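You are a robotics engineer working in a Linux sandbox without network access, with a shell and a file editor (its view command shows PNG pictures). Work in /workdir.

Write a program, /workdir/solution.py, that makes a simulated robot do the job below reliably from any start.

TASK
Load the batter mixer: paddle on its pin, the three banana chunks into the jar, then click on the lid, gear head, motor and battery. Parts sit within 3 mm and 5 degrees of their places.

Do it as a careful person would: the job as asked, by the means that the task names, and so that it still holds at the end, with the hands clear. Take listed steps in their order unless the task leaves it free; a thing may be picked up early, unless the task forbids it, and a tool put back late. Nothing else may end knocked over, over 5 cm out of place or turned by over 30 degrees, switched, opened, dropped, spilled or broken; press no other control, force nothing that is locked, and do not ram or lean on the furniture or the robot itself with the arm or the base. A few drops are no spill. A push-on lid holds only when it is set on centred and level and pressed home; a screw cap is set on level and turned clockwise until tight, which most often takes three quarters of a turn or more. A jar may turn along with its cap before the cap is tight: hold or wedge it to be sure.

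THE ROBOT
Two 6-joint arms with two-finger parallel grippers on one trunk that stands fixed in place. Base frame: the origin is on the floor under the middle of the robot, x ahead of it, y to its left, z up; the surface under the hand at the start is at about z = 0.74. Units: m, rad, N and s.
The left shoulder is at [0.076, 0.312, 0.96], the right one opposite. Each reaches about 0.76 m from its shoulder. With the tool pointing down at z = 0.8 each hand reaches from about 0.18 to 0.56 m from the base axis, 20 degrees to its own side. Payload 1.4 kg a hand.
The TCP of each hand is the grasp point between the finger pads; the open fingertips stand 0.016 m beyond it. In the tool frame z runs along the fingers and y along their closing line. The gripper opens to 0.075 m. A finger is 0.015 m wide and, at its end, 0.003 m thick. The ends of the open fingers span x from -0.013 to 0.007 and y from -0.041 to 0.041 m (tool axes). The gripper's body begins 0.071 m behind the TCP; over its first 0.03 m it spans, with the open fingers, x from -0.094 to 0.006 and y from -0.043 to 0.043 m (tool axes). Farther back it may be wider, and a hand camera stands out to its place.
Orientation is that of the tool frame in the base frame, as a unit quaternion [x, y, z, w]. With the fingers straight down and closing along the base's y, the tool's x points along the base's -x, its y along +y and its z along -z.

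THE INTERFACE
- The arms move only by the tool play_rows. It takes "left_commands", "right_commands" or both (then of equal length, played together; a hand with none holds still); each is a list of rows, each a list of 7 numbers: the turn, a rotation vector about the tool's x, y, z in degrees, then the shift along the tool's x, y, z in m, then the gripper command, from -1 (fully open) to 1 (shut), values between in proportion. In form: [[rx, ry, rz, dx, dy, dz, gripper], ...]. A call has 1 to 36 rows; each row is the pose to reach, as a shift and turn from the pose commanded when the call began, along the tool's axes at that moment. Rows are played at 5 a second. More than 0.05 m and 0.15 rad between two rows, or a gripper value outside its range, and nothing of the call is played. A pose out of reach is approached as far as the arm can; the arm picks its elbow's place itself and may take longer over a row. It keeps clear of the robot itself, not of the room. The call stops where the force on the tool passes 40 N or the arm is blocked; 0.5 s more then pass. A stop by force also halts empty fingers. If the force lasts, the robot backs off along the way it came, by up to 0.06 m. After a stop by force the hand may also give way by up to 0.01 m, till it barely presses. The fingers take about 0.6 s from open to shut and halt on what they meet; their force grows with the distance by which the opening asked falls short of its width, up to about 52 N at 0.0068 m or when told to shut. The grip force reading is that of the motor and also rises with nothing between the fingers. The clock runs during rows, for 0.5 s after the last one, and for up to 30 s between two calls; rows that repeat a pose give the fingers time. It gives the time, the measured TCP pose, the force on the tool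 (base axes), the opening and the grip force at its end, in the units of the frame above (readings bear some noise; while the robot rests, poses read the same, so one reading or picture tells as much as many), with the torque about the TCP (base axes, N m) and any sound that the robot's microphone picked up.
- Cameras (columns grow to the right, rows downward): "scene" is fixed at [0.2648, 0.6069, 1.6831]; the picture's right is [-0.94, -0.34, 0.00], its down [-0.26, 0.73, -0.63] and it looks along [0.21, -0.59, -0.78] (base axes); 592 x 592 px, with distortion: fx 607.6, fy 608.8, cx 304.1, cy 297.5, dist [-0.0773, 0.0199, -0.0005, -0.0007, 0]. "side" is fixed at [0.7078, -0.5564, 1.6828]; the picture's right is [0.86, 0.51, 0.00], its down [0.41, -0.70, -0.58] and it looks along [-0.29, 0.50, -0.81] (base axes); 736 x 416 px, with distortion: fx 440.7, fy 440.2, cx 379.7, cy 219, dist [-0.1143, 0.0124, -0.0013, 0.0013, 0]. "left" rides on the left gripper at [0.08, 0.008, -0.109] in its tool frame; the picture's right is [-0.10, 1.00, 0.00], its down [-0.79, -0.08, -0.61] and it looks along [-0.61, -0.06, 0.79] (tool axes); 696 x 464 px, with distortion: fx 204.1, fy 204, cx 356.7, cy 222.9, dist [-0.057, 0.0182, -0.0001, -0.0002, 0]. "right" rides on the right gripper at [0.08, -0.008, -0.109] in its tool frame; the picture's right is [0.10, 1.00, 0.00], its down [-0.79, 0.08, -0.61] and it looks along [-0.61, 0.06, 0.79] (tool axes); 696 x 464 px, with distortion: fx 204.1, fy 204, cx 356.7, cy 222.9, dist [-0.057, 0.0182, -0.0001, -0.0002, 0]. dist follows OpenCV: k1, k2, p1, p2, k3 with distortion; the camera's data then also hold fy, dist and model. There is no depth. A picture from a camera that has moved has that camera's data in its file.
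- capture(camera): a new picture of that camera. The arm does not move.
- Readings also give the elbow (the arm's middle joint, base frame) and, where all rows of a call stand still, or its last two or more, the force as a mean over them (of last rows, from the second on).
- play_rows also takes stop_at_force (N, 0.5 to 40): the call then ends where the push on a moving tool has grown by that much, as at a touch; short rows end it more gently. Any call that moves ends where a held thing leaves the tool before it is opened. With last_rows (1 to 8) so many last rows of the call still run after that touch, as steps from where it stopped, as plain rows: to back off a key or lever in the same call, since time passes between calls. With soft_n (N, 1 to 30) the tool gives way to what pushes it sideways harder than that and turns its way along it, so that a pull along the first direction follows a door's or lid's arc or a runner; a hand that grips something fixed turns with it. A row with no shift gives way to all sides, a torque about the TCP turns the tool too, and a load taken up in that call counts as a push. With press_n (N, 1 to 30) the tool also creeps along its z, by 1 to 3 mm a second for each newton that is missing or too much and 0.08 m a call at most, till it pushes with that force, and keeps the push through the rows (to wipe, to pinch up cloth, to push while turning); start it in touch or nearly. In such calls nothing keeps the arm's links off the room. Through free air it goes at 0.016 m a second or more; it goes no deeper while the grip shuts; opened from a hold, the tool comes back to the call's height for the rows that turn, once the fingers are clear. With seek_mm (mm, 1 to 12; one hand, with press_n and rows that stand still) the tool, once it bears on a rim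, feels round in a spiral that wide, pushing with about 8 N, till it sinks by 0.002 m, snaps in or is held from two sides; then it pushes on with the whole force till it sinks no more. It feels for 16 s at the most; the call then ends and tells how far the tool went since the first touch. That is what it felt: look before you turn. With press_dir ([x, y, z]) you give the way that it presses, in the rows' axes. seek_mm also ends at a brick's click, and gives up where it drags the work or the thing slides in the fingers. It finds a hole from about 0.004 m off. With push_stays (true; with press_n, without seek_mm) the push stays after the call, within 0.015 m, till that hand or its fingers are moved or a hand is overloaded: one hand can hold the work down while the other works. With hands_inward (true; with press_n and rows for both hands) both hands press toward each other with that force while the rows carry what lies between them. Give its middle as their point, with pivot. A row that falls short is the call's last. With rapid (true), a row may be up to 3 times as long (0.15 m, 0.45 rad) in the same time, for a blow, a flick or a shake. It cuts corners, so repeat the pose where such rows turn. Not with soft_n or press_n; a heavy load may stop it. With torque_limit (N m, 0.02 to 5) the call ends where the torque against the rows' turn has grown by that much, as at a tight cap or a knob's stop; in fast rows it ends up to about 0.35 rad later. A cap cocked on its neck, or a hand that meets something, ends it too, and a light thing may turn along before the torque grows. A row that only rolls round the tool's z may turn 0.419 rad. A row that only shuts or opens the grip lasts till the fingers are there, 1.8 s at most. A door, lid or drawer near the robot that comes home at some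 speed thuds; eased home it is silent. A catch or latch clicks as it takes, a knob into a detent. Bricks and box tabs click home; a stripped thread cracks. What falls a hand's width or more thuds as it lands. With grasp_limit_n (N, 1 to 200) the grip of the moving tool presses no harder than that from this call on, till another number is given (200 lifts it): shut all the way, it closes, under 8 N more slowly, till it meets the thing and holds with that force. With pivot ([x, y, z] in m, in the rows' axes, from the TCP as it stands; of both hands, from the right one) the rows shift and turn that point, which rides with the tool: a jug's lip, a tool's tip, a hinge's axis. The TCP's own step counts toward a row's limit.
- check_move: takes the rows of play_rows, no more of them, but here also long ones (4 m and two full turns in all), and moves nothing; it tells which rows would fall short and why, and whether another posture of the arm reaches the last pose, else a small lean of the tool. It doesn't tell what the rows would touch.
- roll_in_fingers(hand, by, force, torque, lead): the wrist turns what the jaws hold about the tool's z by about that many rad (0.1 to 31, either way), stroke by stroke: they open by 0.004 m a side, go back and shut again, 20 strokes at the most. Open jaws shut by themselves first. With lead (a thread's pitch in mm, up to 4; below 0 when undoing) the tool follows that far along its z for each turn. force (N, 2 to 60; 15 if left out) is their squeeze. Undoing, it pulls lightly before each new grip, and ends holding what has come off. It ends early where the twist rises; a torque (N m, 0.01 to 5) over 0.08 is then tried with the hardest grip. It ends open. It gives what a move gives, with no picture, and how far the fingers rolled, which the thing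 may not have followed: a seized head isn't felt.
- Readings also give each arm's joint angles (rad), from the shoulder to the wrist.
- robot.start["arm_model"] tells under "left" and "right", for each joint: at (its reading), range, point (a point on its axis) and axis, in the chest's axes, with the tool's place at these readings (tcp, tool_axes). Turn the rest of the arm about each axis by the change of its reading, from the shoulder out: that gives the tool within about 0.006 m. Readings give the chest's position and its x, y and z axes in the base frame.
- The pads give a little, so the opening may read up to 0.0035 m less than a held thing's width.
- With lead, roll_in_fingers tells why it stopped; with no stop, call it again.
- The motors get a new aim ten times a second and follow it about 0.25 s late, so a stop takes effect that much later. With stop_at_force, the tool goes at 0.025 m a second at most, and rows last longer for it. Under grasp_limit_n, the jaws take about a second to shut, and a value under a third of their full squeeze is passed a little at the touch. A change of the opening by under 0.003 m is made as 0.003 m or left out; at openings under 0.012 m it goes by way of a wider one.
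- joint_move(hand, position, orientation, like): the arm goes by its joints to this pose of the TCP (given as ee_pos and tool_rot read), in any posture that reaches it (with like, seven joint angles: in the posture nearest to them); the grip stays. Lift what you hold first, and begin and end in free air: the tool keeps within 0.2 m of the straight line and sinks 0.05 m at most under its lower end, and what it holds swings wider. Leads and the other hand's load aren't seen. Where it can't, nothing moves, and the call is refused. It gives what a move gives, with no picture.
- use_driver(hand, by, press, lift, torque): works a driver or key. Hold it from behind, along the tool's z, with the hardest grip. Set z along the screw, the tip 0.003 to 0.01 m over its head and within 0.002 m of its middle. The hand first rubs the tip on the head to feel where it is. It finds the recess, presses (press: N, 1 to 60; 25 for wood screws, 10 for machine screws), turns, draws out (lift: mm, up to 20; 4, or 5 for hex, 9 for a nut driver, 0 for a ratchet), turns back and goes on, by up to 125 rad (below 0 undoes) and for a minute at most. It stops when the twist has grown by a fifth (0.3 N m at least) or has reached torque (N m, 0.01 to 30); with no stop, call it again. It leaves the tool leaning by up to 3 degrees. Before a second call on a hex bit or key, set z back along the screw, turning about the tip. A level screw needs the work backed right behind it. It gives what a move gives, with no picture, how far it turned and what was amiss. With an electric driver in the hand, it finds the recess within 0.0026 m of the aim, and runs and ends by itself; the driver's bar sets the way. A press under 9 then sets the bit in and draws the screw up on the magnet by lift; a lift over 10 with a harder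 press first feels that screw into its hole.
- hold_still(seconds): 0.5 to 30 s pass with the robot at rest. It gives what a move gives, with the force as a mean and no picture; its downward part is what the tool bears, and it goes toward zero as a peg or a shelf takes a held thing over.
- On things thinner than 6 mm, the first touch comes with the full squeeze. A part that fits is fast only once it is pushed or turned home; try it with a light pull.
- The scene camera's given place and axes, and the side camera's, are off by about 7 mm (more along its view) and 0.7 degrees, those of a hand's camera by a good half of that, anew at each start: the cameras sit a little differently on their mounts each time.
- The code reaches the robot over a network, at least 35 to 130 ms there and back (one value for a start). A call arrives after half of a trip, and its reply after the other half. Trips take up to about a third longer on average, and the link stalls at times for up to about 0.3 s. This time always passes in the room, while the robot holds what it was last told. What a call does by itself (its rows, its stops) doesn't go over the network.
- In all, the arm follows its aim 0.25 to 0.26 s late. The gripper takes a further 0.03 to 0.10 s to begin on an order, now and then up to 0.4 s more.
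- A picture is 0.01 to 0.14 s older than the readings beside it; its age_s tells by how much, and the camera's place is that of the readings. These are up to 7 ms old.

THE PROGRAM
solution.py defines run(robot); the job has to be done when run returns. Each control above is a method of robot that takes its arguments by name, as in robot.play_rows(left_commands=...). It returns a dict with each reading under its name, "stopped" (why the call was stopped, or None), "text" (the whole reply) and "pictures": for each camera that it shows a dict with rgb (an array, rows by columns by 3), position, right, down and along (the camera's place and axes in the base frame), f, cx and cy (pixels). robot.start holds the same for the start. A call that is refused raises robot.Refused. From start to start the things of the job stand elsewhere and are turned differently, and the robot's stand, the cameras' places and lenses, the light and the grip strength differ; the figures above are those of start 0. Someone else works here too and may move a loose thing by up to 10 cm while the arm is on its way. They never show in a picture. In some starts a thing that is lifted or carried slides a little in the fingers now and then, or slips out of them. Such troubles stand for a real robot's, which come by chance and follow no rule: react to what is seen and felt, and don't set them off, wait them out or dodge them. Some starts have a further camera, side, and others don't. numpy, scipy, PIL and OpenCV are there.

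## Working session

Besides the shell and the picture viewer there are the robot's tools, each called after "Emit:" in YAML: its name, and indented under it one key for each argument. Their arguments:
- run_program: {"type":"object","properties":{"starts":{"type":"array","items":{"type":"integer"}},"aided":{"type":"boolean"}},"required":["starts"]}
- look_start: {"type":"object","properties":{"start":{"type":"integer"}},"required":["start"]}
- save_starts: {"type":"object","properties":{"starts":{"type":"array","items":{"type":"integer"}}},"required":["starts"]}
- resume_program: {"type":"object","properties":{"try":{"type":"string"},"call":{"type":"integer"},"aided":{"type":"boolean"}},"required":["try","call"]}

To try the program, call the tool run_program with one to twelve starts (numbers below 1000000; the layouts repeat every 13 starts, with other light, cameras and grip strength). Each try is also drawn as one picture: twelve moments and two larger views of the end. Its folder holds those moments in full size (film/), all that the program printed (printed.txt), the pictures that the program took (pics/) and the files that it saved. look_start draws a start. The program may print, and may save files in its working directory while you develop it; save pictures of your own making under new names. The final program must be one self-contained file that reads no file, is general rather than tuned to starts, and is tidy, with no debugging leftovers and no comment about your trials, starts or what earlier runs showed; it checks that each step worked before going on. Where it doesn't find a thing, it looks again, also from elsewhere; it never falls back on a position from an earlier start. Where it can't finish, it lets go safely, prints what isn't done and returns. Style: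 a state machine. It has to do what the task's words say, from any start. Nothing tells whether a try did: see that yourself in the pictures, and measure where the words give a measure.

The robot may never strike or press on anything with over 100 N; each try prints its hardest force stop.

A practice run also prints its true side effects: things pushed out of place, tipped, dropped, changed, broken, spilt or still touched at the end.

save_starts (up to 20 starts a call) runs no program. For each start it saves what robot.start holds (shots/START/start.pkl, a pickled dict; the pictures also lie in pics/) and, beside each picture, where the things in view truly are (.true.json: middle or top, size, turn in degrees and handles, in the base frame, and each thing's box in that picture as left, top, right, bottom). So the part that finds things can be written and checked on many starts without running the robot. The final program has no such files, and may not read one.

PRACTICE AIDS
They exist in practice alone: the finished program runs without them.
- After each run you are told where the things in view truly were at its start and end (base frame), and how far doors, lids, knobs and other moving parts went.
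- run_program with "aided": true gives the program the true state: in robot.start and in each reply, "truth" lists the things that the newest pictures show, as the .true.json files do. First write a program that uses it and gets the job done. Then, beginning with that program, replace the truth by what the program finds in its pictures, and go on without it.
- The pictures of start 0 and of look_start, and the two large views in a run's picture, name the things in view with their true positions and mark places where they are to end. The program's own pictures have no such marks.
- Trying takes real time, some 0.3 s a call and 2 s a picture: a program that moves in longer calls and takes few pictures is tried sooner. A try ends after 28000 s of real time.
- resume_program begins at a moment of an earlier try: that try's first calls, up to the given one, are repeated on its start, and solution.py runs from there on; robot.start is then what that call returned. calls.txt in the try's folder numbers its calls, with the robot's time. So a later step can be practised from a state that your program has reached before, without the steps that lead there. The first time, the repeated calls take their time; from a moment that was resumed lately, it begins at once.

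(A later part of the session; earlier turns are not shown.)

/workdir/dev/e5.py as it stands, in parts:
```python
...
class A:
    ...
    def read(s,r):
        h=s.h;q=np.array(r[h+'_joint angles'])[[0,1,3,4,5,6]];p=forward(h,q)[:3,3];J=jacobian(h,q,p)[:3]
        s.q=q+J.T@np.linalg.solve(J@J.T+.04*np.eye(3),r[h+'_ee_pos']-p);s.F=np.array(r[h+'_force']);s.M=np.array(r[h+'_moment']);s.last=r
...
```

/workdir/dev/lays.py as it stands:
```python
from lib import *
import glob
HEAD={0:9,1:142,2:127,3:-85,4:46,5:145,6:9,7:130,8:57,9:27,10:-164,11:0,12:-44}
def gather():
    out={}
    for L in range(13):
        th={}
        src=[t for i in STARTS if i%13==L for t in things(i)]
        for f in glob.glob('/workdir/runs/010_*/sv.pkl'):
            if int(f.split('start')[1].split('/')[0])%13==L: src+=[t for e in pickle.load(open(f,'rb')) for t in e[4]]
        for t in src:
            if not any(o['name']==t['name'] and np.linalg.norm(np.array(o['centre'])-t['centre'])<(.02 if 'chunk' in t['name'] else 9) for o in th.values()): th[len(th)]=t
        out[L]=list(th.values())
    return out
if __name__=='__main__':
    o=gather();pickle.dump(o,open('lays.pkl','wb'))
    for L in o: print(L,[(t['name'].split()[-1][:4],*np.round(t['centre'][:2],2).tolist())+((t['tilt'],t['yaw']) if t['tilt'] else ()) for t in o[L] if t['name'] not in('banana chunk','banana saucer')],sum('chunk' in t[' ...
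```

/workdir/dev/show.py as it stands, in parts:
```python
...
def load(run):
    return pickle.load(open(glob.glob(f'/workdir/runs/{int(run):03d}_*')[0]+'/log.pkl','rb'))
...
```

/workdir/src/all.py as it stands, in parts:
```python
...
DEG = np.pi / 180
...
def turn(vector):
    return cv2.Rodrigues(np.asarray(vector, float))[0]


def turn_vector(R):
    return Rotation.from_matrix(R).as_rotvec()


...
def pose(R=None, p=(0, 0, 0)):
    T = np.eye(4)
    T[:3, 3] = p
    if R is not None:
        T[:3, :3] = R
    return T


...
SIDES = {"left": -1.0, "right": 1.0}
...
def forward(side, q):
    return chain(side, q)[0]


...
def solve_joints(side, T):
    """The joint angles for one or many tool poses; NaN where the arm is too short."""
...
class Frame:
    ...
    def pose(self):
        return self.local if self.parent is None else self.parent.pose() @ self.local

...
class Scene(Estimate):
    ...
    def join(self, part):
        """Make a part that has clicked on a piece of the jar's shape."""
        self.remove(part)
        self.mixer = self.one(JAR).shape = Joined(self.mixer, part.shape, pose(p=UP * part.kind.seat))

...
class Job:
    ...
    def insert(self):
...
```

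```bash
cd /workdir && cat src/p3_vision.py
```

```text
# ---------------------------------------------------------------- pictures

def square(span, stride):
    """Offsets on a square grid."""
    count = int(span / stride)
    return np.mgrid[-count:count + 1, -count:count + 1].reshape(2, -1).T * stride


class Picture:
    """One camera picture, prepared for finding edges and paints in it."""

    def __init__(self, data, frame):
        self.frame = frame
        self.focal = np.array([data["f"], data.get("fy", data["f"])])
        self.centre = np.array([data["cx"], data["cy"]])
        self.lens = np.array(data.get("dist", np.zeros(5)), float)
        rgb = np.asarray(data["rgb"], np.float32)[..., :3]
        self.size = np.array(rgb.shape[1::-1])
        self.light = cv2.GaussianBlur((rgb / 255) ** 2.2, (0, 0), 0.5)
        self.smooth = cv2.GaussianBlur(rgb, (0, 0), 0.7)
        self.paints = self.find_paints()
        gx, gy = [cv2.Sobel(self.smooth, -1, *axes) / 8 for axes in ((1, 0), (0, 1))]
        xx, xy, yy = [cv2.GaussianBlur((a * b).sum(axis=2), (0, 0), 1.0) for a, b in ((gx, gx), (gx, gy), (gy, gy))]
        self.grain = np.dstack([xx - yy, 2 * xy]) / (xx + yy + 25)[..., None]

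    def find_paints(self):
        """For each paint a measure that is about 0 on the wood in view and 1 or more on that paint."""
        red, green, blue = np.log(cv2.GaussianBlur(self.smooth, (0, 0), 0.6) + 6).transpose(2, 0, 1)
        a, b = red - green, green - blue
        wood = (a > 0.06) & (a < 0.34) & (b > 0.16) & (green > 4.1)
        if wood.sum() < 2000:
            wood = green > 0
        bright = green - np.percentile(green[wood], 70)
        ruddy, tint = a - 0.3 * np.clip(b, 0, 1), a + b + 0.45 * bright
        ruddy, tint = ruddy - np.median(ruddy[wood]), tint - np.median(tint[wood])
        maps = np.ones(a.shape + (7,), np.float32)
        maps[..., TEAL] = np.minimum((0.08 - a) / 0.22, (b + 0.1) / 0.08)
        maps[..., ORANGE] = np.minimum(ruddy / 0.09, (bright + 1.6) / 0.4)
        maps[..., DARK] = (-0.3 - bright) / 0.55
        maps[..., WHITE] = np.minimum(np.minimum(-tint / 0.18, (a + 0.22) / 0.12), (bright + 1.1) / 0.4)
        maps[..., BANANA] = np.minimum(np.minimum(-ruddy / 0.05, (a + 0.14) / 0.1), np.minimum(b - 0.04, (bright + 1.2) / 4) / 0.1)
        maps[..., BLUE] = np.minimum((0.16 - b) / 0.16, (bright + 1.3) / 0.4)
        return np.clip(maps, -0.5, 1.8)

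    def project(self, points):
        """Pixels of points given in the camera's frame; what lies behind or far aside goes off the picture."""
        depth = np.maximum(points[..., 2], 0.01)
        x, y = np.clip(points[..., 0] / depth, -3, 3), np.clip(points[..., 1] / depth, -3, 3)
        k1, k2, p1, p2, k3 = self.lens
        r2 = x * x + y * y
        bent = np.minimum(r2, 1.6 * np.sum((self.size / 2 / self.focal) ** 2))
        gain = 1 + bent * (k1 + bent * (k2 + bent * k3))
        pixels = np.stack([x * gain + 2 * p1 * x * y + p2 * (r2 + 2 * x * x),
                           y * gain + p1 * (r2 + 2 * y * y) + 2 * p2 * x * y], axis=-1) * self.focal + self.centre
        return np.where(points[..., 2:] > 0.02, pixels, -1000.0)

    def contains(self, pixels, margin=3):
        return ((pixels > margin) & (pixels < self.size - 1 - margin)).all(axis=-1)

    @staticmethod
    def sample(image, pixels, way=cv2.INTER_LINEAR):
        return cv2.remap(image, pixels.astype(np.float32), None, way, borderMode=cv2.BORDER_REPLICATE)

    def paint_at(self, pixels, paints):
        index = np.clip(np.round(pixels).astype(int), 0, self.size - 1)
        return self.paints[index[..., 1], index[..., 0], paints]

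    def paint_fit(self, pixels, normals, paints):
        """Near 1 where the right paint lies just inside an edge and ends there."""
        inside, outside = self.paint_at(pixels - 2 * normals, paints), self.paint_at(pixels + 2 * normals, paints)
        return np.where(paints == ANY, 0.8, np.clip(0.5 + 1.5 * (inside - outside), 0, 1) * np.clip(0.45 + inside, 0.1, 1))

    def match(self, places, normals, paints):
        """For each row of places that an outline's points may have, how well the picture agrees."""
        facing = np.column_stack([normals[:, 0] ** 2 - normals[:, 1] ** 2, 2 * normals[:, 0] * normals[:, 1]])
        edge = np.maximum((self.sample(self.grain, places) * facing).sum(axis=2), -0.2)
        return (edge * (0.1 + self.paint_fit(places, normals, paints)) * self.contains(places)).mean(axis=1)

    def best_shift(self, trace, reach):
        """The shift in pixels that best lays a traced outline on the picture."""
        pick, best = trace.few(120), np.zeros(2)
        for span, stride in ((reach, max(1.5, reach / 20)), (2, 1)):
            shifts = best + square(span, stride)
            scores = self.match(trace.pixels[pick] + shifts[:, None], trace.normals[pick], trace.paints[pick])
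            best = shifts[np.argmax(scores * (1 - 0.15 * ((shifts / max(reach, 4)) ** 2).sum(axis=1)))]
        return best

    def find_edges(self, trace, reach):
        """For each traced point, how far out along its normal the edge lies, and how sure that is."""
        offsets = np.arange(-np.ceil(reach) - 2, np.ceil(reach) + 2.1, 0.5)
        normals = trace.normals[:, None]
        places = trace.pixels[:, None] + offsets[:, None] * normals
        along = normals[..., ::-1] * [1, -1]
        light = sum(self.sample(self.light, places + k * along, cv2.INTER_CUBIC) for k in (-1, 0, 1))
        smooth = sum(self.sample(self.smooth, places + k * along) for k in (-1, 1)) / 2
        slope = np.linalg.norm(light[:, 4:-2] - light[:, 2:-4], axis=2)
        before, peak, after = slope[:, :-2], slope[:, 1:-1], slope[:, 2:]
        contrast = np.linalg.norm(smooth[:, 6:-2] - smooth[:, 2:-6], axis=2)
        offsets, places = offsets[4:-4], places[:, 4:-4]
        paint = 0.1 + self.paint_fit(places, normals, trace.paints[:, None])
        merit = ((peak >= before) & (peak > after)) * np.sqrt(np.clip(contrast - 4, 0, 60)) * paint
        chosen = np.arange(len(merit)), np.argmax(merit * np.exp(-0.5 * (offsets / reach / 0.8) ** 2), axis=1)
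        refined = 0.25 * (before - after)[chosen] / np.minimum((before - 2 * peak + after)[chosen], -1e-9)
        sure = (merit[chosen] > 0) * np.clip((contrast[chosen] - 5) / 12, 0, 1) * np.minimum(1.25 * paint[chosen], 1)
        return offsets[chosen[1]] + np.clip(refined, -0.25, 0.25), sure


class Trace:
    """Where a shape's edges should show in a picture, and how a shift or turn of the shape moves them."""

    def __init__(self, picture, shape, T, screens=(), spacing=2.5):
        camera = picture.frame.pose()
        eye, to_camera = camera[:3, 3], inverse(camera)
        self.scale = picture.focal[0] / max(np.linalg.norm(T[:3, 3] - eye), 0.1)
        own_eye = apply(inverse(T), eye)
        outline = shape.outline(own_eye, spacing / self.scale)
        keep = np.flatnonzero(~shape.hides(outline.points, own_eye))
        whole = max(len(keep), 1)
        points = apply(T, outline.points)
        keep = keep[picture.contains(picture.project(apply(to_camera, points[keep])), 5)]
        for screen, place in screens:
            keep = keep[~screen.hides(apply(place, points[keep]), apply(place, eye))]
        points = self.points = points[keep]
        self.share, self.paints = len(keep) / whole, outline.paints[keep]
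        self.pixels = picture.project(apply(to_camera, points))
        self.motion = np.stack([picture.project(apply(to_camera, points + 1e-5 * e)) - self.pixels for e in np.eye(3)], 2) / 1e-5
        tangents = np.einsum("nij,nj->ni", self.motion, outline.tangents[keep] @ T[:3, :3].T)
        inwards = np.einsum("nij,nj->ni", self.motion, outline.inwards[keep] @ T[:3, :3].T)
        normals = unit(tangents)[:, ::-1] * [1, -1]
        self.normals = np.where(((normals * inwards).sum(axis=1) > 0)[:, None], -normals, normals)
        pull = np.einsum("ni,nij->nj", self.normals, self.motion)
        self.rows = np.hstack([pull, np.cross(points - T[:3, 3], pull)])

    def few(self, count):
        return np.linspace(0, len(self.pixels) - 1, min(len(self.pixels), count)).astype(int)

    def usable(self):
        return len(self.pixels) >= 16 and self.share > 0.25


# ---------------------------------------------------------------- what is where

SIGHT = 0.52


class Frame:
    """A pose relative to a parent frame; its six errors are a block of the world's state."""

    def __init__(self, parent, local):
        self.parent, self.local = parent, local

    def pose(self):
        return self.local if self.parent is None else self.parent.pose() @ self.local

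    def lineage(self):
        return [self] + (self.parent.lineage() if self.parent else [])

    def effect(self, point):
        """Shift of a point and turn, in base axes, for each of the six errors."""
        T = self.pose()
        effect = np.kron(np.eye(2), T[:3, :3])
        effect[:3, 3:] = np.cross(T[:3, :3].T, point - T[:3, 3]).T
        return effect

    def correct(self, start, errors):
        self.local = start @ pose(turn(errors[3:]), errors[:3])


class ToolFrame(Frame):
    """The true pose of a tool: the joints as read, plus an unknown offset on each."""

    def __init__(self, side, joints):
        super().__init__(None, np.zeros(6))
        self.side, self.joints = side, joints

    def pose(self):
        return forward(self.side, self.joints + self.local)

    def effect(self, point):
        return jacobian(self.side, self.joints + self.local, point)

    def correct(self, start, errors):
        self.local = start + errors


class Thing(Frame):
    def __init__(self, kind, local, shape=None):
        super().__init__(None, local)
        self.kind, self.shape = kind, shape or kind.shape

    def middle(self):
        return apply(self.pose(), UP * self.shape.height / 2)


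class Estimate:
    """A Kalman filter over the poses of the tools, cameras and things, fed with edges."""

    def __init__(self):
        self.frames, self.covariance = [], np.zeros((0, 0))

    def block(self, frame):
        first = 6 * self.frames.index(frame)
        return slice(first, first + 6)

    def add(self, frame):
        self.frames.append(frame)
        self.covariance = np.pad(self.covariance, (0, 6))
        return frame

    def remove(self, frame):
        for axis in (0, 1):
            self.covariance = np.delete(self.covariance, self.block(frame), axis)
        self.frames.remove(frame)

    def save(self):
        return list(self.frames), [frame.local for frame in self.frames], self.covariance.copy()

    def restore(self, saved):
        self.frames, self.covariance = list(saved[0]), saved[2].copy()
        for frame, local in zip(self.frames, saved[1]):
            frame.local = local

    def widen(self, frame, spread):
        self.covariance[self.block(frame), self.block(frame)] += np.diag(np.square(spread))

    def loosen(self, frame, shift, tilt, about=None, axes=np.eye(3)):
        """Add doubt about a frame: shifts along and turns round the given axes, about a point."""
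        about = frame.pose()[:3, 3] if about is None else about
        spread = np.concatenate([np.broadcast_to(shift, 3), np.broadcast_to(tilt, 3)])
        root = np.linalg.solve(frame.effect(about), np.kron(np.eye(2), axes) * spread)
        self.covariance[self.block(frame), self.block(frame)] += root @ root.T

    def sensitivity(self, frame, other, point):
        """How the state's errors move a frame relative to another (None: the base)."""
        matrix = np.zeros((6, len(self.covariance)))
        for sign, end in ((1, frame), (-1, other)):
            for link in end.lineage() if end else []:
                matrix[:, self.block(link)] += sign * link.effect(point)
        return matrix

    def attach(self, frame, parent):
        """Let a frame ride on another parent from now on."""
        T = frame.pose()
        change = np.eye(len(self.covariance))
        change[self.block(frame)] = np.linalg.solve(frame.effect(T[:3, 3]), self.sensitivity(frame, parent, T[:3, 3]))
        self.covariance = change @ self.covariance @ change.T
        frame.parent, frame.local = parent, T if parent is None else inverse(parent.pose()) @ T

    def fit(self, picture, frame, shape, screens=(), enough=0.5):
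        """Fit a shape to a picture. Returns the share of its edges found, or None if it is not in view.

        The state takes the fit up only if that share is enough.
        """
        saved, errors = self.save(), np.zeros(len(self.covariance))
        floor = np.diag(np.square([0.08 * MM] * 3 + [0.2 * DEG] * 3))
        quality = 0
        for reach in (None, 6, 4, 3, 2, 1.5, 1.5):
            T = frame.pose()
            trace = Trace(picture, shape, T, screens)
            if not trace.usable():
                self.restore(saved)
                return None if reach is None else 0
            link = self.sensitivity(frame, picture.frame, T[:3, 3])
            prior, done = link @ self.covariance @ link.T, link @ errors
            doubt = np.sqrt(np.einsum("ni,ij,nj->n", trace.rows, prior, trace.rows).max())
            if reach is None:
                offsets = trace.normals @ picture.best_shift(trace, np.clip(3 * doubt, 3, 60))
                sure, tolerance = np.full(len(offsets), min(1, 5 / len(offsets))), 1000
            else:
                reach = min(reach, 1.5 + 3 * doubt)
                offsets, sure = picture.find_edges(trace, reach)
                tolerance = 0.45 * reach
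            rows = np.column_stack([trace.rows, trace.paints != ANY])
            misfit = offsets
            for _ in range(4):
                weights = sure / (1 + (misfit / tolerance) ** 2) ** 2 / (0.25 * max(reach or 4, 2)) ** 2
                normal, drive = rows.T @ (rows * weights[:, None]), rows.T @ (weights * offsets)
                bias = normal[6, :6] / (normal[6, 6] + 0.2 ** -2)
                damping = np.linalg.inv(np.eye(6) + (normal[:6, :6] - np.outer(bias, normal[6, :6])) @ floor)
                weight = damping @ (normal[:6, :6] - np.outer(bias, normal[6, :6]))
                gain = np.linalg.inv(np.eye(6) + weight @ prior)
                pull = gain @ (damping @ (drive[:6] - bias * drive[6]) + weight @ done)
                misfit = offsets - trace.rows @ (prior @ pull - done)
            spread = self.covariance @ link.T
            errors = spread @ pull
            for each, start in zip(self.frames, saved[1]):
                each.correct(start, errors[self.block(each)])
            quality = np.mean(sure * np.exp(-0.5 * (misfit / 0.7) ** 2))
        surprise = pull @ prior @ pull
        quality /= max(1, (surprise / 25) ** 0.25)
        if quality < enough:
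            self.restore(saved)
        else:
            self.covariance = self.covariance - spread @ gain @ weight @ spread.T
            self.covariance = (self.covariance + self.covariance.T) / 2
        return quality


def resting_turns(kind, fallen):
    """Ways in which a thing may lie, as (turn, height of its patch over the surface)."""
    height, radius = kind.patch[0], kind.shape.radius
    ways = [(rz(a), height) for a in np.arange(8 if kind is PADDLE else 1) * 22.5 * DEG]
    if kind in (JAR, SAUCER):
        return ways
    if kind in (GEAR, BATTERY) or fallen:
        ways += [(rz(a) @ ry(25 * DEG), height) for a in np.arange(6) * 60 * DEG]
    if kind in (MOTOR, BATTERY) or (fallen and kind is not LID):
        ways += [(rz(a) @ ry(90 * DEG) @ rz(90 * DEG), kind.grip_radius) for a in np.arange(20) * 18 * DEG]
    if fallen and radius > kind.shape.height / 2:
        ways += [(rx(np.pi), kind.shape.height - height)]
    return ways


def propose(picture, kind, shape, screens, allowed, fallen):
    """Poses at which a kind of thing may be in a picture, the likeliest first."""
    cell = 4 * MM
    grid = np.mgrid[0.15:0.8:cell, -0.75:0.75:cell].transpose(1, 2, 0)
    level, (_, inner, outer) = BOARD_TOP - 3 * MM, kind.patch
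    radii = np.hypot(*np.mgrid[-24:25, -24:25]) * cell
    patch, round_it = (radii >= inner) & (radii <= outer), (radii > outer + 14 * MM) & (radii < outer + 30 * MM)
    kernel = patch / patch.sum() - round_it / round_it.sum()
    paint = np.clip(picture.paints[..., kind.paint], 0, 1.4)
    to_camera, eye = inverse(picture.frame.pose()), picture.frame.pose()[:3, 3]
    ways, found = resting_turns(kind, fallen), []

    def slide(T):
        score = 0
        for span, coarse in ((24 * MM + outer / 2, 2.4), (6 * MM, 1.2)):
            trace = Trace(picture, shape, T, screens, spacing=3)
            if len(trace.pixels) < 12:
                return 0, T
            pick = trace.few(70)
            shifts = np.pad(square(span, max(coarse / trace.scale, span / 18)), ((0, 0), (0, 1)))
            places = picture.project(apply(to_camera, trace.points[pick] + shifts[:, None]))
            scores = picture.match(places, trace.normals[pick], trace.paints[pick])
            T, score = shifted(T, shifts[np.argmax(scores)]), scores.max()
            if score < 0.2:
                break
        return (score - 0.2) * np.sqrt(len(trace.pixels)), T

    for height in sorted({height for _, height in ways}):
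        places = np.dstack([grid, np.full(grid.shape[:2], level + height)])
        pixels = picture.project(apply(to_camera, places))
        response = cv2.filter2D(picture.sample(paint, pixels), -1, kernel) * (picture.contains(pixels) & allowed(grid))
        peaks = (response >= cv2.dilate(response, np.ones((11, 11)))) & (response > 0.08)
        seeds = places[peaks][np.argsort(-response[peaks])]
        for screen, place in screens:
            seeds = seeds[~screen.hides(apply(place, seeds + UP * 0.01), apply(place, eye))]
        turns = [R for R, each in ways if each == height]
        for seed in seeds[:4 if kind.paint in (TEAL, ORANGE) else 12]:
            tried = [slide(pose(R, seed - R[:, 2] * kind.patch[0])) for R in turns]
            found += sorted(tried, key=lambda each: -each[0])[:4]
    found = [T for score, T in sorted(found, key=lambda each: -each[0]) if score > 0 and allowed(T[:2, 3])]
    return [T for i, T in enumerate(found) if not any(abs((T - other) * [0.02, 0.02, 0.02, 1]).max() < 0.003 for other in found[:i])]


class Scene(Estimate):
    """The two tools with their cameras, the board, and the things found so far."""

    def __init__(self, joints):
        super().__init__()
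        self.tools = {side: self.add(ToolFrame(side, joints[side])) for side in SIDES}
        self.cameras = {side: self.add(Frame(self.tools[side], camera_mount(side))) for side in SIDES}
        self.widths = dict.fromkeys(SIDES, OPENING)
        self.board, self.mixer = None, JAR.shape
        for side in SIDES:
            self.widen(self.tools[side], np.array([1, 1.2, 1.2, 1.8, 1.5, 1.8]) * DEG)
            self.loosen(self.cameras[side], 2.5 * MM, 0.45 * DEG)

    def things(self, kind=None):
        return [frame for frame in self.frames if isinstance(frame, Thing) and kind in (None, frame.kind)]

    def one(self, kind):
        return next(iter(self.things(kind)), None)

    def shape_of(self, kind):
        return self.mixer if kind is JAR else kind.shape

    def join(self, part):
        """Make a part that has clicked on a piece of the jar's shape."""
        self.remove(part)
        self.mixer = self.one(JAR).shape = Joined(self.mixer, part.shape, pose(p=UP * part.kind.seat))

    def move(self, side, joints, width):
        """Take up new joint readings; play in the gears and sag make the offsets less certain."""
        tool = self.tools[side]
        travel = abs(joints - tool.joints)
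        self.widen(tool, np.minimum(0.5 * travel, 0.15 * DEG) + np.sqrt(travel.max()) * 0.4 * DEG)
        tool.joints, self.widths[side] = joints, width

    def arm_blocks(self, side):
        return arm_blocks(side, self.tools[side].joints + self.tools[side].local, self.widths[side])

    def screens(self, picture, but=None):
        """All that may stand between a camera and a thing."""
        screens = [(thing.shape, thing.pose()) for thing in self.things() if thing is not but and thing.kind is not SAUCER]
        for side in SIDES:
            screens += self.arm_blocks(side)[:6 if picture.frame is self.cameras[side] else None]
        return [(shape, inverse(T)) for shape, T in screens]

    def align_camera(self, picture, side):
        return self.fit(picture, self.tools[side], finger_edges(self.widths[side]), enough=0.6)

    def refit(self, picture, thing, enough=None):
        """Fit a known thing to a picture. Returns how well it shows: 0 if not well enough, None if it is out of view."""
        enough = enough or thing.kind.enough
        quality = self.fit(picture, thing, thing.shape, self.screens(picture, thing), enough)
        return quality and quality * (quality >= enough)

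    def over_board(self, point):
        """How far a point lies inside the board's outline; below zero outside."""
        return 1 if self.board is None else (BOARD_SIZE - abs(apply(inverse(self.board), point)[:2])).min()

    def set_down(self, kind, T):
        """Add a thing near a pose, resting on the surface there."""
        thing = self.add(Thing(kind, T, self.shape_of(kind)))
        inside, slope = self.over_board(thing.middle()), angle_between(T[:3, 2], UP)
        leans = 10 * DEG < slope < 70 * DEG
        level = BOARD_TOP if inside > 0 else TABLE_TOP
        level += 5 * MM * (kind is CHUNK and inside > 0)
        doubt = 7 * MM if leans or abs(inside) < 20 * MM else 3 * MM if kind is CHUNK else 0.7 * MM
        thing.local = lifted(T, level - apply(T, kind.shape.skin)[:, 2].min())
        tilt = 12 * DEG if leans else 0.4 * DEG if kind is JAR else 1.5 * DEG
        self.loosen(thing, [15 * MM, 15 * MM, doubt], [tilt, tilt, 12 * DEG], thing.middle())
        return thing

    def find(self, pictures, kind, allowed, fallen=False, guesses=()):
        """Search pictures for one more thing of a kind, and add the likeliest."""
        others = [thing for thing in self.things() if thing.parent is None and thing.kind not in (SAUCER, PEG)]
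        saved, fits, shape = self.save(), [], self.shape_of(kind)
        for picture in pictures:
            screens, eye = self.screens(picture), picture.frame.pose()[:2, 3]

            def vacant(grid):
                free = allowed(grid) & (np.linalg.norm(grid - eye, axis=-1) < SIGHT)
                for other in others:
                    size = min(other.shape.radius, other.kind.patch[2] + 5 * MM)
                    free = free & (np.linalg.norm(grid - other.middle()[:2], axis=-1) > size + 0.5 * kind.patch[2])
                return free

            for T in [*guesses, *propose(picture, kind, shape, screens, vacant, fallen)[:8]]:
                thing = self.set_down(kind, T)
                quality = self.fit(picture, thing, shape, screens, kind.enough) or 0
                if quality >= kind.enough:
                    evidence = (quality - 0.3) * len(Trace(picture, shape, thing.pose(), screens).pixels)
                    fits.append((evidence * (1.05 if T[2, 2] > 0.99 else 1), self.save()))
                self.restore(saved)
        if not fits:
            return None
        self.restore(max(fits, key=lambda each: each[0])[1])
        return self.frames[-1]

    def find_board(self, pictures):
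        """Find the board as the rectangle that is lighter than the table round it."""
        flanks = np.array([(x * BOARD_SIZE[0], y, 0, x, 0, 0) for x in (1, -1) for y in np.linspace(-0.3, 0.3, 40)])
        ends = np.array([(x, y * BOARD_SIZE[1], 0, 0, y, 0) for y in (1, -1) for x in np.linspace(-0.09, 0.09, 20)])
        views = [(inverse(picture.frame.pose()), picture) for picture in pictures]

        def score(edge, x, y, heading):
            probes = np.array([-6, -14, -24, 6, 14, 24])[:, None, None] * MM
            points, total = apply(pose(rz(heading), (x, y, BOARD_TOP)), edge[:, :3] + probes * edge[:, 3:]), 0
            for to_camera, picture in views:
                pixels = picture.project(apply(to_camera, points))
                light = np.log(picture.sample(picture.smooth, pixels)[..., 1] + 6)
                wood = (picture.paint_at(pixels[:3], WHITE) < 0.6) & picture.contains(pixels).all(axis=0)
                total += (np.tanh((light[:3] - light[3:]) / 0.25) * wood * (light[3:] > light[:3] - 1)).sum()
            return total

        best = np.array([0.53, 0.0, 0.0])
        for edge, spans in ((flanks, (0.12, 0, 0.1)), (ends, (0, 0.22, 0)), (flanks, (0.012, 0, 0.012)), (ends, (0, 0.012, 0))):
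            grid = [np.linspace(-span, span, 31 if span > 0.05 else 9) if span else [0] for span in spans]
            best = max((best + each for each in itertools.product(*grid)), key=lambda each: score(edge, *each))
        self.board = pose(rz(best[2]), (*best[:2], BOARD_TOP))
```

```bash
cd /workdir && cat dev/lib.py dev/t7.py dev/a3.py; ls runs | tail -12; cat > /tmp/b.py <<'E'
import sys,pickle,glob
sys.path.insert(0,'/workdir/dev')
exec(''.join(open(f).read() for f in sorted(glob.glob('/workdir/src/p[0-9]*.py'))))
np.set_printoptions(precision=2,suppress=True,linewidth=170)
for f in sorted(glob.glob('/workdir/runs/02[4-7]*/calls.pkl')):
    C=pickle.load(open(f,'rb'))
    for i,c in enumerate(C):
        if c['r'].get('stopped') and 'block' in c['r']['stopped']:
            side=[s for s in SIDES if s+'_commands' in c['k']][0]
            p=C[i-1];q=p['q'][side];T=forward(side,q);A=forward(side,c['before'][side])
            rows=c['k'][side+'_commands'];B=A@pose(turn(np.array(rows[-1][:3])*DEG),rows[-1][3:6])
            print(f[14:17],c['n'],c['r']['stopped'][:60],len(rows),'F',p['r'][side+'_force'],'ok d %.3f r %.1f'%(np.linalg.norm((A-T)[:3,3]),np.linalg.norm(turn_vector(A[:3,:3]@T[:3,:3].T))/DEG),'bad d %.3f r %.1f'%(np.linalg.norm((B-T)[:3,3]),np.linalg.norm(turn_vector(B[:3,:3]@T[:3,:3].T))/DEG),(solve_joints(side,B)-q)/DEG,q/DEG)
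E
OMP_NUM_THREADS=1 python3 /tmp/b.py
```

```text
import sys,os,glob,pickle,json,time
import numpy as np
def source(upto=99): return ''.join(open(f).read() for f in sorted(glob.glob('/workdir/src/p[0-9]*.py')) if int(os.path.basename(f)[1])<=upto)
exec(compile(source(),'/workdir/src/all.py','exec'))
open('/workdir/src/all.py','w').write(source())
from show import sheet,load,caps
np.set_printoptions(precision=2,suppress=True,linewidth=170)
NAMES={'mixer jar':JAR,'mixing paddle':PADDLE,'banana chunk':CHUNK,'splash lid':LID,'gear head':GEAR,'motor unit':MOTOR,'battery pack':BATTERY,'banana saucer':SAUCER}
def true_pose(t):
    R=rz(t['yaw']*DEG)@ry(t['tilt']*DEG);p=np.array(t['centre'])-R[:,2]*t['size'][2]/2
    if t['tilt']==0: p[2]=t['foot_top_z'][0]
    return pose(R,p)
def things(i):
    th={}
    for f in glob.glob(f'/workdir/shots/{i}/pics/*.true.json'):
        for t in json.load(open(f))['things']: th[t['name'],tuple(t['centre'])]=t
    return list(th.values())
def start(i): return pickle.load(open(f'/workdir/shots/{i}/start.pkl','rb'))
STARTS=sorted(map(int,os.listdir('/workdir/shots')))
def overlay(rgb,traces,sc=2,box=None):
    x0=y0=0
    if box is not None:
        x0,y0=max(0,int(box[0])),max(0,int(box[1]));rgb=rgb[y0:int(box[3]),x0:int(box[2])]
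    im=cv2.resize(np.ascontiguousarray(rgb),None,fx=sc,fy=sc,interpolation=cv2.INTER_CUBIC)
    for t in traces:
        for u in t.pixels: cv2.circle(im,tuple(np.round(((u-[x0,y0]+.5)*sc-.5)*16).astype(int).tolist()),int(8+sc*2),(255,0,0),-1,cv2.LINE_AA,4)
    return im
def layout(L):
    th={}
    for i in STARTS:
        if i%13==L:
            for t in things(i): th.setdefault((t['name'],tuple(np.round(np.array(t['centre'][:2])/.03)) if 'chunk' in t['name'] else 0),(i,t))
    return th
from lays import *
from multiprocessing import Pool
LY=pickle.load(open('lays.pkl','rb'));HEAD[11]=-141
def build(L,flip=0):
    S=Scene(PARKED)
    for t in LY[L]:
        if 'board' in t['name']: S.board=pose(rz((t['yaw']+90)*DEG),(*t['centre'][:2],BOARD_TOP))
        k=NAMES.get(t['name'])
        if not k: continue
        T=true_pose(t)
        if k is MOTOR: R=rz((HEAD[L]+flip)*DEG)@ry(np.pi/2);T=pose(R,np.array(t['centre'])-R[:,2]*.044)
        if t['tilt'] and k is not MOTOR:
            if t['tilt']<60: R=rz((-136 if k is GEAR else -90)*DEG)@ry(t['tilt']*DEG);T=pose(R,np.array(t['centre'])-R[:,2]*k.shape.height/2)
        S.add(Thing(k,T))
    return S
def desc(side,T):
    q=solve_joints(side,T);return f"t{angle_between(T[:3,2],-UP)/DEG:.0f} e{q[2]:.2f} y{q[4]/DEG-90:.0f} r{q[5]/DEG:.0f}"
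def job(L):
    S=build(L%13,180*(L//13));out=[];taken=[];jar=S.one(JAR)
    for k in (PADDLE,CHUNK,CHUNK,CHUNK,LID,GEAR,MOTOR,BATTERY):
        t=[x for x in S.things(k) if x.parent is None][0];t0=time.time();txt=f'L{L} {k.name[:7]:8}'
        for rounds in range(3):
            P=Planner(S,t);pk=P.pick()
            if pk is None: txt+=' NO PICK';break
            cost,side,T,op=pk;G=inverse(t.pose())@T;th=angle_between(G[:3,2],-UP)/DEG*np.sign(-G[2,0])
            txt+=f' {side} c{cost:.1f} sk{np.arcsin(G[2,1])/DEG:.0f} th{th:.0f} h{G[2,3]*1000:.0f} [{desc(side,T)}]'
            q0=solve_joints(side,stand_off(T));r=Room(S,side,op).route(PARKED[side],q0);txt+=f' R{r and len(r)}'
            S.tools[side].joints=solve_joints(side,T);S.attach(t,S.tools[side]);q1=solve_joints(side,lifted(T,lift_height(k)));S.tools[side].joints=q1
            P=Planner(S,t);staged=False
            if k is CHUNK: D=drop_pose(S,side,t,taken);up=.065
            else:
                c,D=P.seat_pose(side);up=entry_height(k)+ABOVE/(2 if k is PADDLE else 1)
                if D is None: c,D=P.stage_pose(side);staged=True;up=lift_height(k)
            if D is None: txt+=' NO PLACE';S.attach(t,None);S.tools[side].joints=PARKED[side];break
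            q2=solve_joints(side,lifted(D,up));r=Room(S,side,2*k.grip_radius).route(q1,q2);txt+=f" -> {'STAGE' if staged else ''}[{desc(side,D)}] R{r and len(r)}"
            S.tools[side].joints=solve_joints(side,D)
            if k is CHUNK: taken.append(apply(inverse(jar.pose()),t.middle()));txt+=f' {taken[-1]*1000}'
            elif not staged:
                tg=apply(t.pose(),UP*k.travel);v=vantage(S,OTHER[side],tg,[solve_joints(side,lifted(D,k.travel)),solve_joints(side,D),q2],tg-S.cameras[side].pose()[:3,3])
                if v is None: txt+=' NO VANT'
                else:
                    C=forward(OTHER[side],v)@camera_mount(OTHER[side]);a=(tg-C[:3,3]);b=tg-S.cameras[side].pose()[:3,3]
                    S.tools[side].joints=q2;r=Room(S,OTHER[side],OPENING).route(PARKED[OTHER[side]],v);S.tools[side].joints=solve_joints(side,D)
                    txt+=f' V d{np.linalg.norm(a):.2f} a{angle_between(a*[1,1,0],b*[1,1,0])/DEG:.0f} dip{-np.arcsin(unit(a)[2])/DEG:.0f} R{r and len(r)}'
            S.attach(t,None);S.tools[side].joints=PARKED[side]
            if not staged: break
        if k is CHUNK: S.remove(t)
        else: t.parent=jar;t.local=pose(p=UP*k.seat)
        out.append(txt+f' {time.time()-t0:.0f}s')
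    return out
if __name__=='__main__':
    with Pool(2) as p:
        for o in p.imap(job,eval(sys.argv[1])): print('\n'.join(x for x in o if len(sys.argv)<3 or any(w in x for w in sys.argv[2:])))
from lib import *
C=pickle.load(open(f'/workdir/runs/{sys.argv[1]}/calls.pkl','rb'))
for c in C:
    if int(sys.argv[2])<=c['n']<=int(sys.argv[3]):
        s='left' if 'left_commands' in c['k'] or c['k'].get('hand')=='left' else 'right'
        r=c['r'];print(c['n'],c['state'],s,r['time'],len(c['k'].get(s+'_commands',[])),'grip cmd',c['k'].get(s+'_commands',[[0]])[-1][-1],{k:v for k,v in c['k'].items() if 'commands' not in k},'w',r[s+'_grip_width'],'g',r[s+'_grip_force'],'F',r[s+'_force'],r[s+'_ee_pos'],[l for l in r['text'].split('\n') if not l.startswith(('left','right','time','chest','truth'))])
016_start1
017_start1
018_start1
019_start1
020_start1
021_start1
022_start1
023_start1
024_start1
025_start1
026_start1
027_start1
025 322 stopped in row 3 (right hand): the arm was blocked; the comm 3 F [-3.5, -1.9, 25.0] ok d 0.211 r 37.4 bad d 0.236 r 42.3 [-0.04 10.55  8.37 23.36  1.27  0.01] [30.79 38.66 86.78  5.89 83.89 -7.22]
026 376 stopped in row 3 (right hand): the arm was blocked; the comm 3 F [-7.6, -4.3, 33.4] ok d 0.204 r 36.9 bad d 0.209 r 38.0 [-0.16 13.4  10.03 14.59  0.65  0.12] [32.   59.82 40.21 54.36 88.53 -3.21]
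027 352 stopped in row 3 (right hand): the arm was blocked; the comm 3 F [-5.7, -4.0, 24.6] ok d 0.228 r 40.2 bad d 0.238 r 42.1 [-0.14  8.74  6.75 26.63  0.16  0.17] [ 32.42  36.5  109.36 -32.38  90.17  -1.77]
027 386 stopped in row 3 (right hand): the arm was blocked; the comm 3 F [1.8, 0.1, 28.2] ok d 0.209 r 38.4 bad d 0.216 r 39.8 [ 0.07 11.7   7.13 18.35 14.44 -0.02] [ 19.3   49.48  78.7    7.89  31.4  -39.82]
027 435 stopped in row 3 (right hand): the arm was blocked; the comm 3 F [-4.4, -0.8, 31.2] ok d 0.223 r 40.3 bad d 0.230 r 41.7 [ 0.04 13.35  8.24 18.69 11.86 -0.49] [ 24.3   50.14  65.39  32.02  52.72 -41.43]
```

```bash
cd /workdir && cat > /tmp/b.py <<'E'
import sys,pickle,glob
sys.path.insert(0,'/workdir/dev')
exec(''.join(open(f).read() for f in sorted(glob.glob('/workdir/src/p[0-9]*.py'))))
np.set_printoptions(precision=2,suppress=True,linewidth=170)
for f in sorted(glob.glob('/workdir/runs/02[4-7]*/calls.pkl')):
    C=pickle.load(open(f,'rb'))
    for i,c in enumerate(C):
        if c['r'].get('stopped') and 'block' in c['r']['stopped']:
            print(c['r']['stopped'])
            side=[s for s in SIDES if s+'_commands' in c['k']][0]
            for j in range(i-3,i+1):
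                p=C[j];q=p['q'][side];T=forward(side,q);A=forward(side,p['before'][side]);rows=p['k'][side+'_commands'];B=A@pose(turn(np.array(rows[-1][:3])*DEG),rows[-1][3:6])
                print('   ',p['n'],'dt %.2f'%(p['r']['time']-C[j-1]['r']['time']),len(rows),p['r'][side+'_force'],'aimpos',B[:3,3],'d %.3f r %.1f'%(np.linalg.norm((B-T)[:3,3]),np.linalg.norm(turn_vector(B[:3,:3]@T[:3,:3].T))/DEG),(solve_joints(side,B)-q)/DEG,'lag',(B-T)[:3,3]*1000)
E
OMP_NUM_THREADS=1 python3 /tmp/b.py
```

```text
stopped in row 3 (right hand): the arm was blocked; the commanded pose is now the measured one
    319 dt 1.20 3 [-4.4, -2.2, 18.5] aimpos [ 0.48 -0.04  0.79] d 0.136 r 22.8 [-0.07  5.95  4.78 12.05  0.7   0.01] lag [ -71.05  -45.39 -106.58]
    320 dt 1.20 3 [-3.3, -2.1, 21.3] aimpos [ 0.45 -0.06  0.76] d 0.174 r 30.0 [-0.21  7.67  5.98 16.32  0.87  0.01] lag [ -98.14  -63.81 -128.2 ]
    321 dt 1.30 3 [-3.5, -1.9, 25.0] aimpos [ 0.41 -0.08  0.74] d 0.211 r 37.4 [-0.04  9.29  7.48 20.62  1.1   0.01] lag [-129.62  -81.28 -145.8 ]
    322 dt 1.70 3 [2.4, 1.9, 4.4] aimpos [ 0.39 -0.09  0.72] d 0.247 r 44.2 [-0.05 11.39  8.44 24.42  1.56 -0.34] lag [-152.61  -97.01 -168.39]
stopped in row 3 (right hand): the arm was blocked; the commanded pose is now the measured one
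    373 dt 1.20 3 [-0.1, 1.1, 33.1] aimpos [ 0.43 -0.07  0.73] d 0.194 r 34.7 [-0.1  12.26  9.18 13.3   0.61  0.12] lag [-112.48  -72.96 -139.55]
    374 dt 1.20 3 [-0.2, 0.1, 35.9] aimpos [ 0.42 -0.08  0.73] d 0.199 r 35.8 [-0.07 12.66  9.44 13.69  0.73  0.12] lag [-116.38  -75.45 -142.31]
    375 dt 1.20 3 [-7.6, -4.3, 33.4] aimpos [ 0.42 -0.08  0.73] d 0.204 r 36.9 [-0.16 12.98  9.77 14.12  0.63  0.12] lag [-120.19  -78.6  -144.7 ]
    376 dt 1.70 3 [1.9, 1.3, 7.2] aimpos [ 0.41 -0.08  0.73] d 0.220 r 39.7 [-0.06 14.15 10.53 14.98  1.   -0.11] lag [-128.17  -83.75 -157.91]
stopped in row 3 (right hand): the arm was blocked; the commanded pose is now the measured one
    349 dt 1.20 3 [-6.6, -3.2, 21.9] aimpos [ 0.42 -0.07  0.71] d 0.208 r 36.5 [-0.15  7.55  5.77 23.17  0.05  0.17] lag [-115.64  -74.84 -155.4 ]
    350 dt 1.30 3 [-6.1, -4.4, 21.9] aimpos [ 0.42 -0.08  0.71] d 0.218 r 38.3 [-0.21  7.95  6.1  24.28  0.04  0.17] lag [-122.91  -80.1  -160.89]
    351 dt 1.20 3 [-5.7, -4.0, 24.6] aimpos [ 0.41 -0.08  0.7 ] d 0.228 r 40.2 [-0.14  8.32  6.44 25.41  0.16  0.17] lag [-130.83  -84.68 -165.86]
    352 dt 1.70 3 [5.0, 3.1, 2.2] aimpos [ 0.4  -0.09  0.7 ] d 0.249 r 44.2 [-0.2   9.63  6.62 27.94  0.04  0.  ] lag [-141.64  -92.   -183.46]
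stopped in row 3 (right hand): the arm was blocked; the commanded pose is now the measured one
    383 dt 1.20 3 [0.5, 0.8, 27.2] aimpos [ 0.45 -0.06  0.71] d 0.195 r 35.6 [ 0.03 10.47  6.43 16.39 12.96 -0.02] lag [ -95.    -62.82 -158.33]
    384 dt 1.20 3 [0.8, -0.6, 27.5] aimpos [ 0.44 -0.06  0.71] d 0.202 r 37.0 [ 0.1  10.89  6.62 17.06 13.44 -0.02] lag [-100.23  -65.18 -162.81]
    385 dt 1.20 3 [1.8, 0.1, 28.2] aimpos [ 0.44 -0.07  0.7 ] d 0.209 r 38.4 [ 0.07 11.29  6.87 17.7  13.94 -0.02] lag [-105.09  -68.52 -167.28]
    386 dt 1.80 3 [0.1, 1.1, 2.8] aimpos [ 0.43 -0.07  0.7 ] d 0.230 r 42.3 [ 0.16 12.75  7.17 19.91 14.86 -0.15] lag [-115.34  -73.3  -185.41]
stopped in row 3 (right hand): the arm was blocked; the commanded pose is now the measured one
    432 dt 1.20 3 [-6.1, -1.5, 29.4] aimpos [ 0.42 -0.08  0.72] d 0.211 r 37.8 [-0.05 12.13  7.45 17.01 10.72 -0.47] lag [-117.3   -85.92 -152.78]
    433 dt 1.20 3 [-3.5, -1.0, 30.1] aimpos [ 0.42 -0.09  0.72] d 0.217 r 39.1 [ 0.04 12.54  7.69 17.58 11.11 -0.48] lag [-122.45  -88.56 -155.91]
    434 dt 1.20 3 [-4.4, -0.8, 31.2] aimpos [ 0.41 -0.09  0.71] d 0.223 r 40.3 [ 0.04 12.93  7.97 18.09 11.48 -0.48] lag [-127.23  -91.85 -158.95]
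    435 dt 1.70 3 [1.3, 1.1, 3.9] aimpos [ 0.41 -0.09  0.71] d 0.243 r 43.9 [ 0.06 14.49  8.22 19.86 12.27 -0.73] lag [-136.66  -98.4  -175.22]
```

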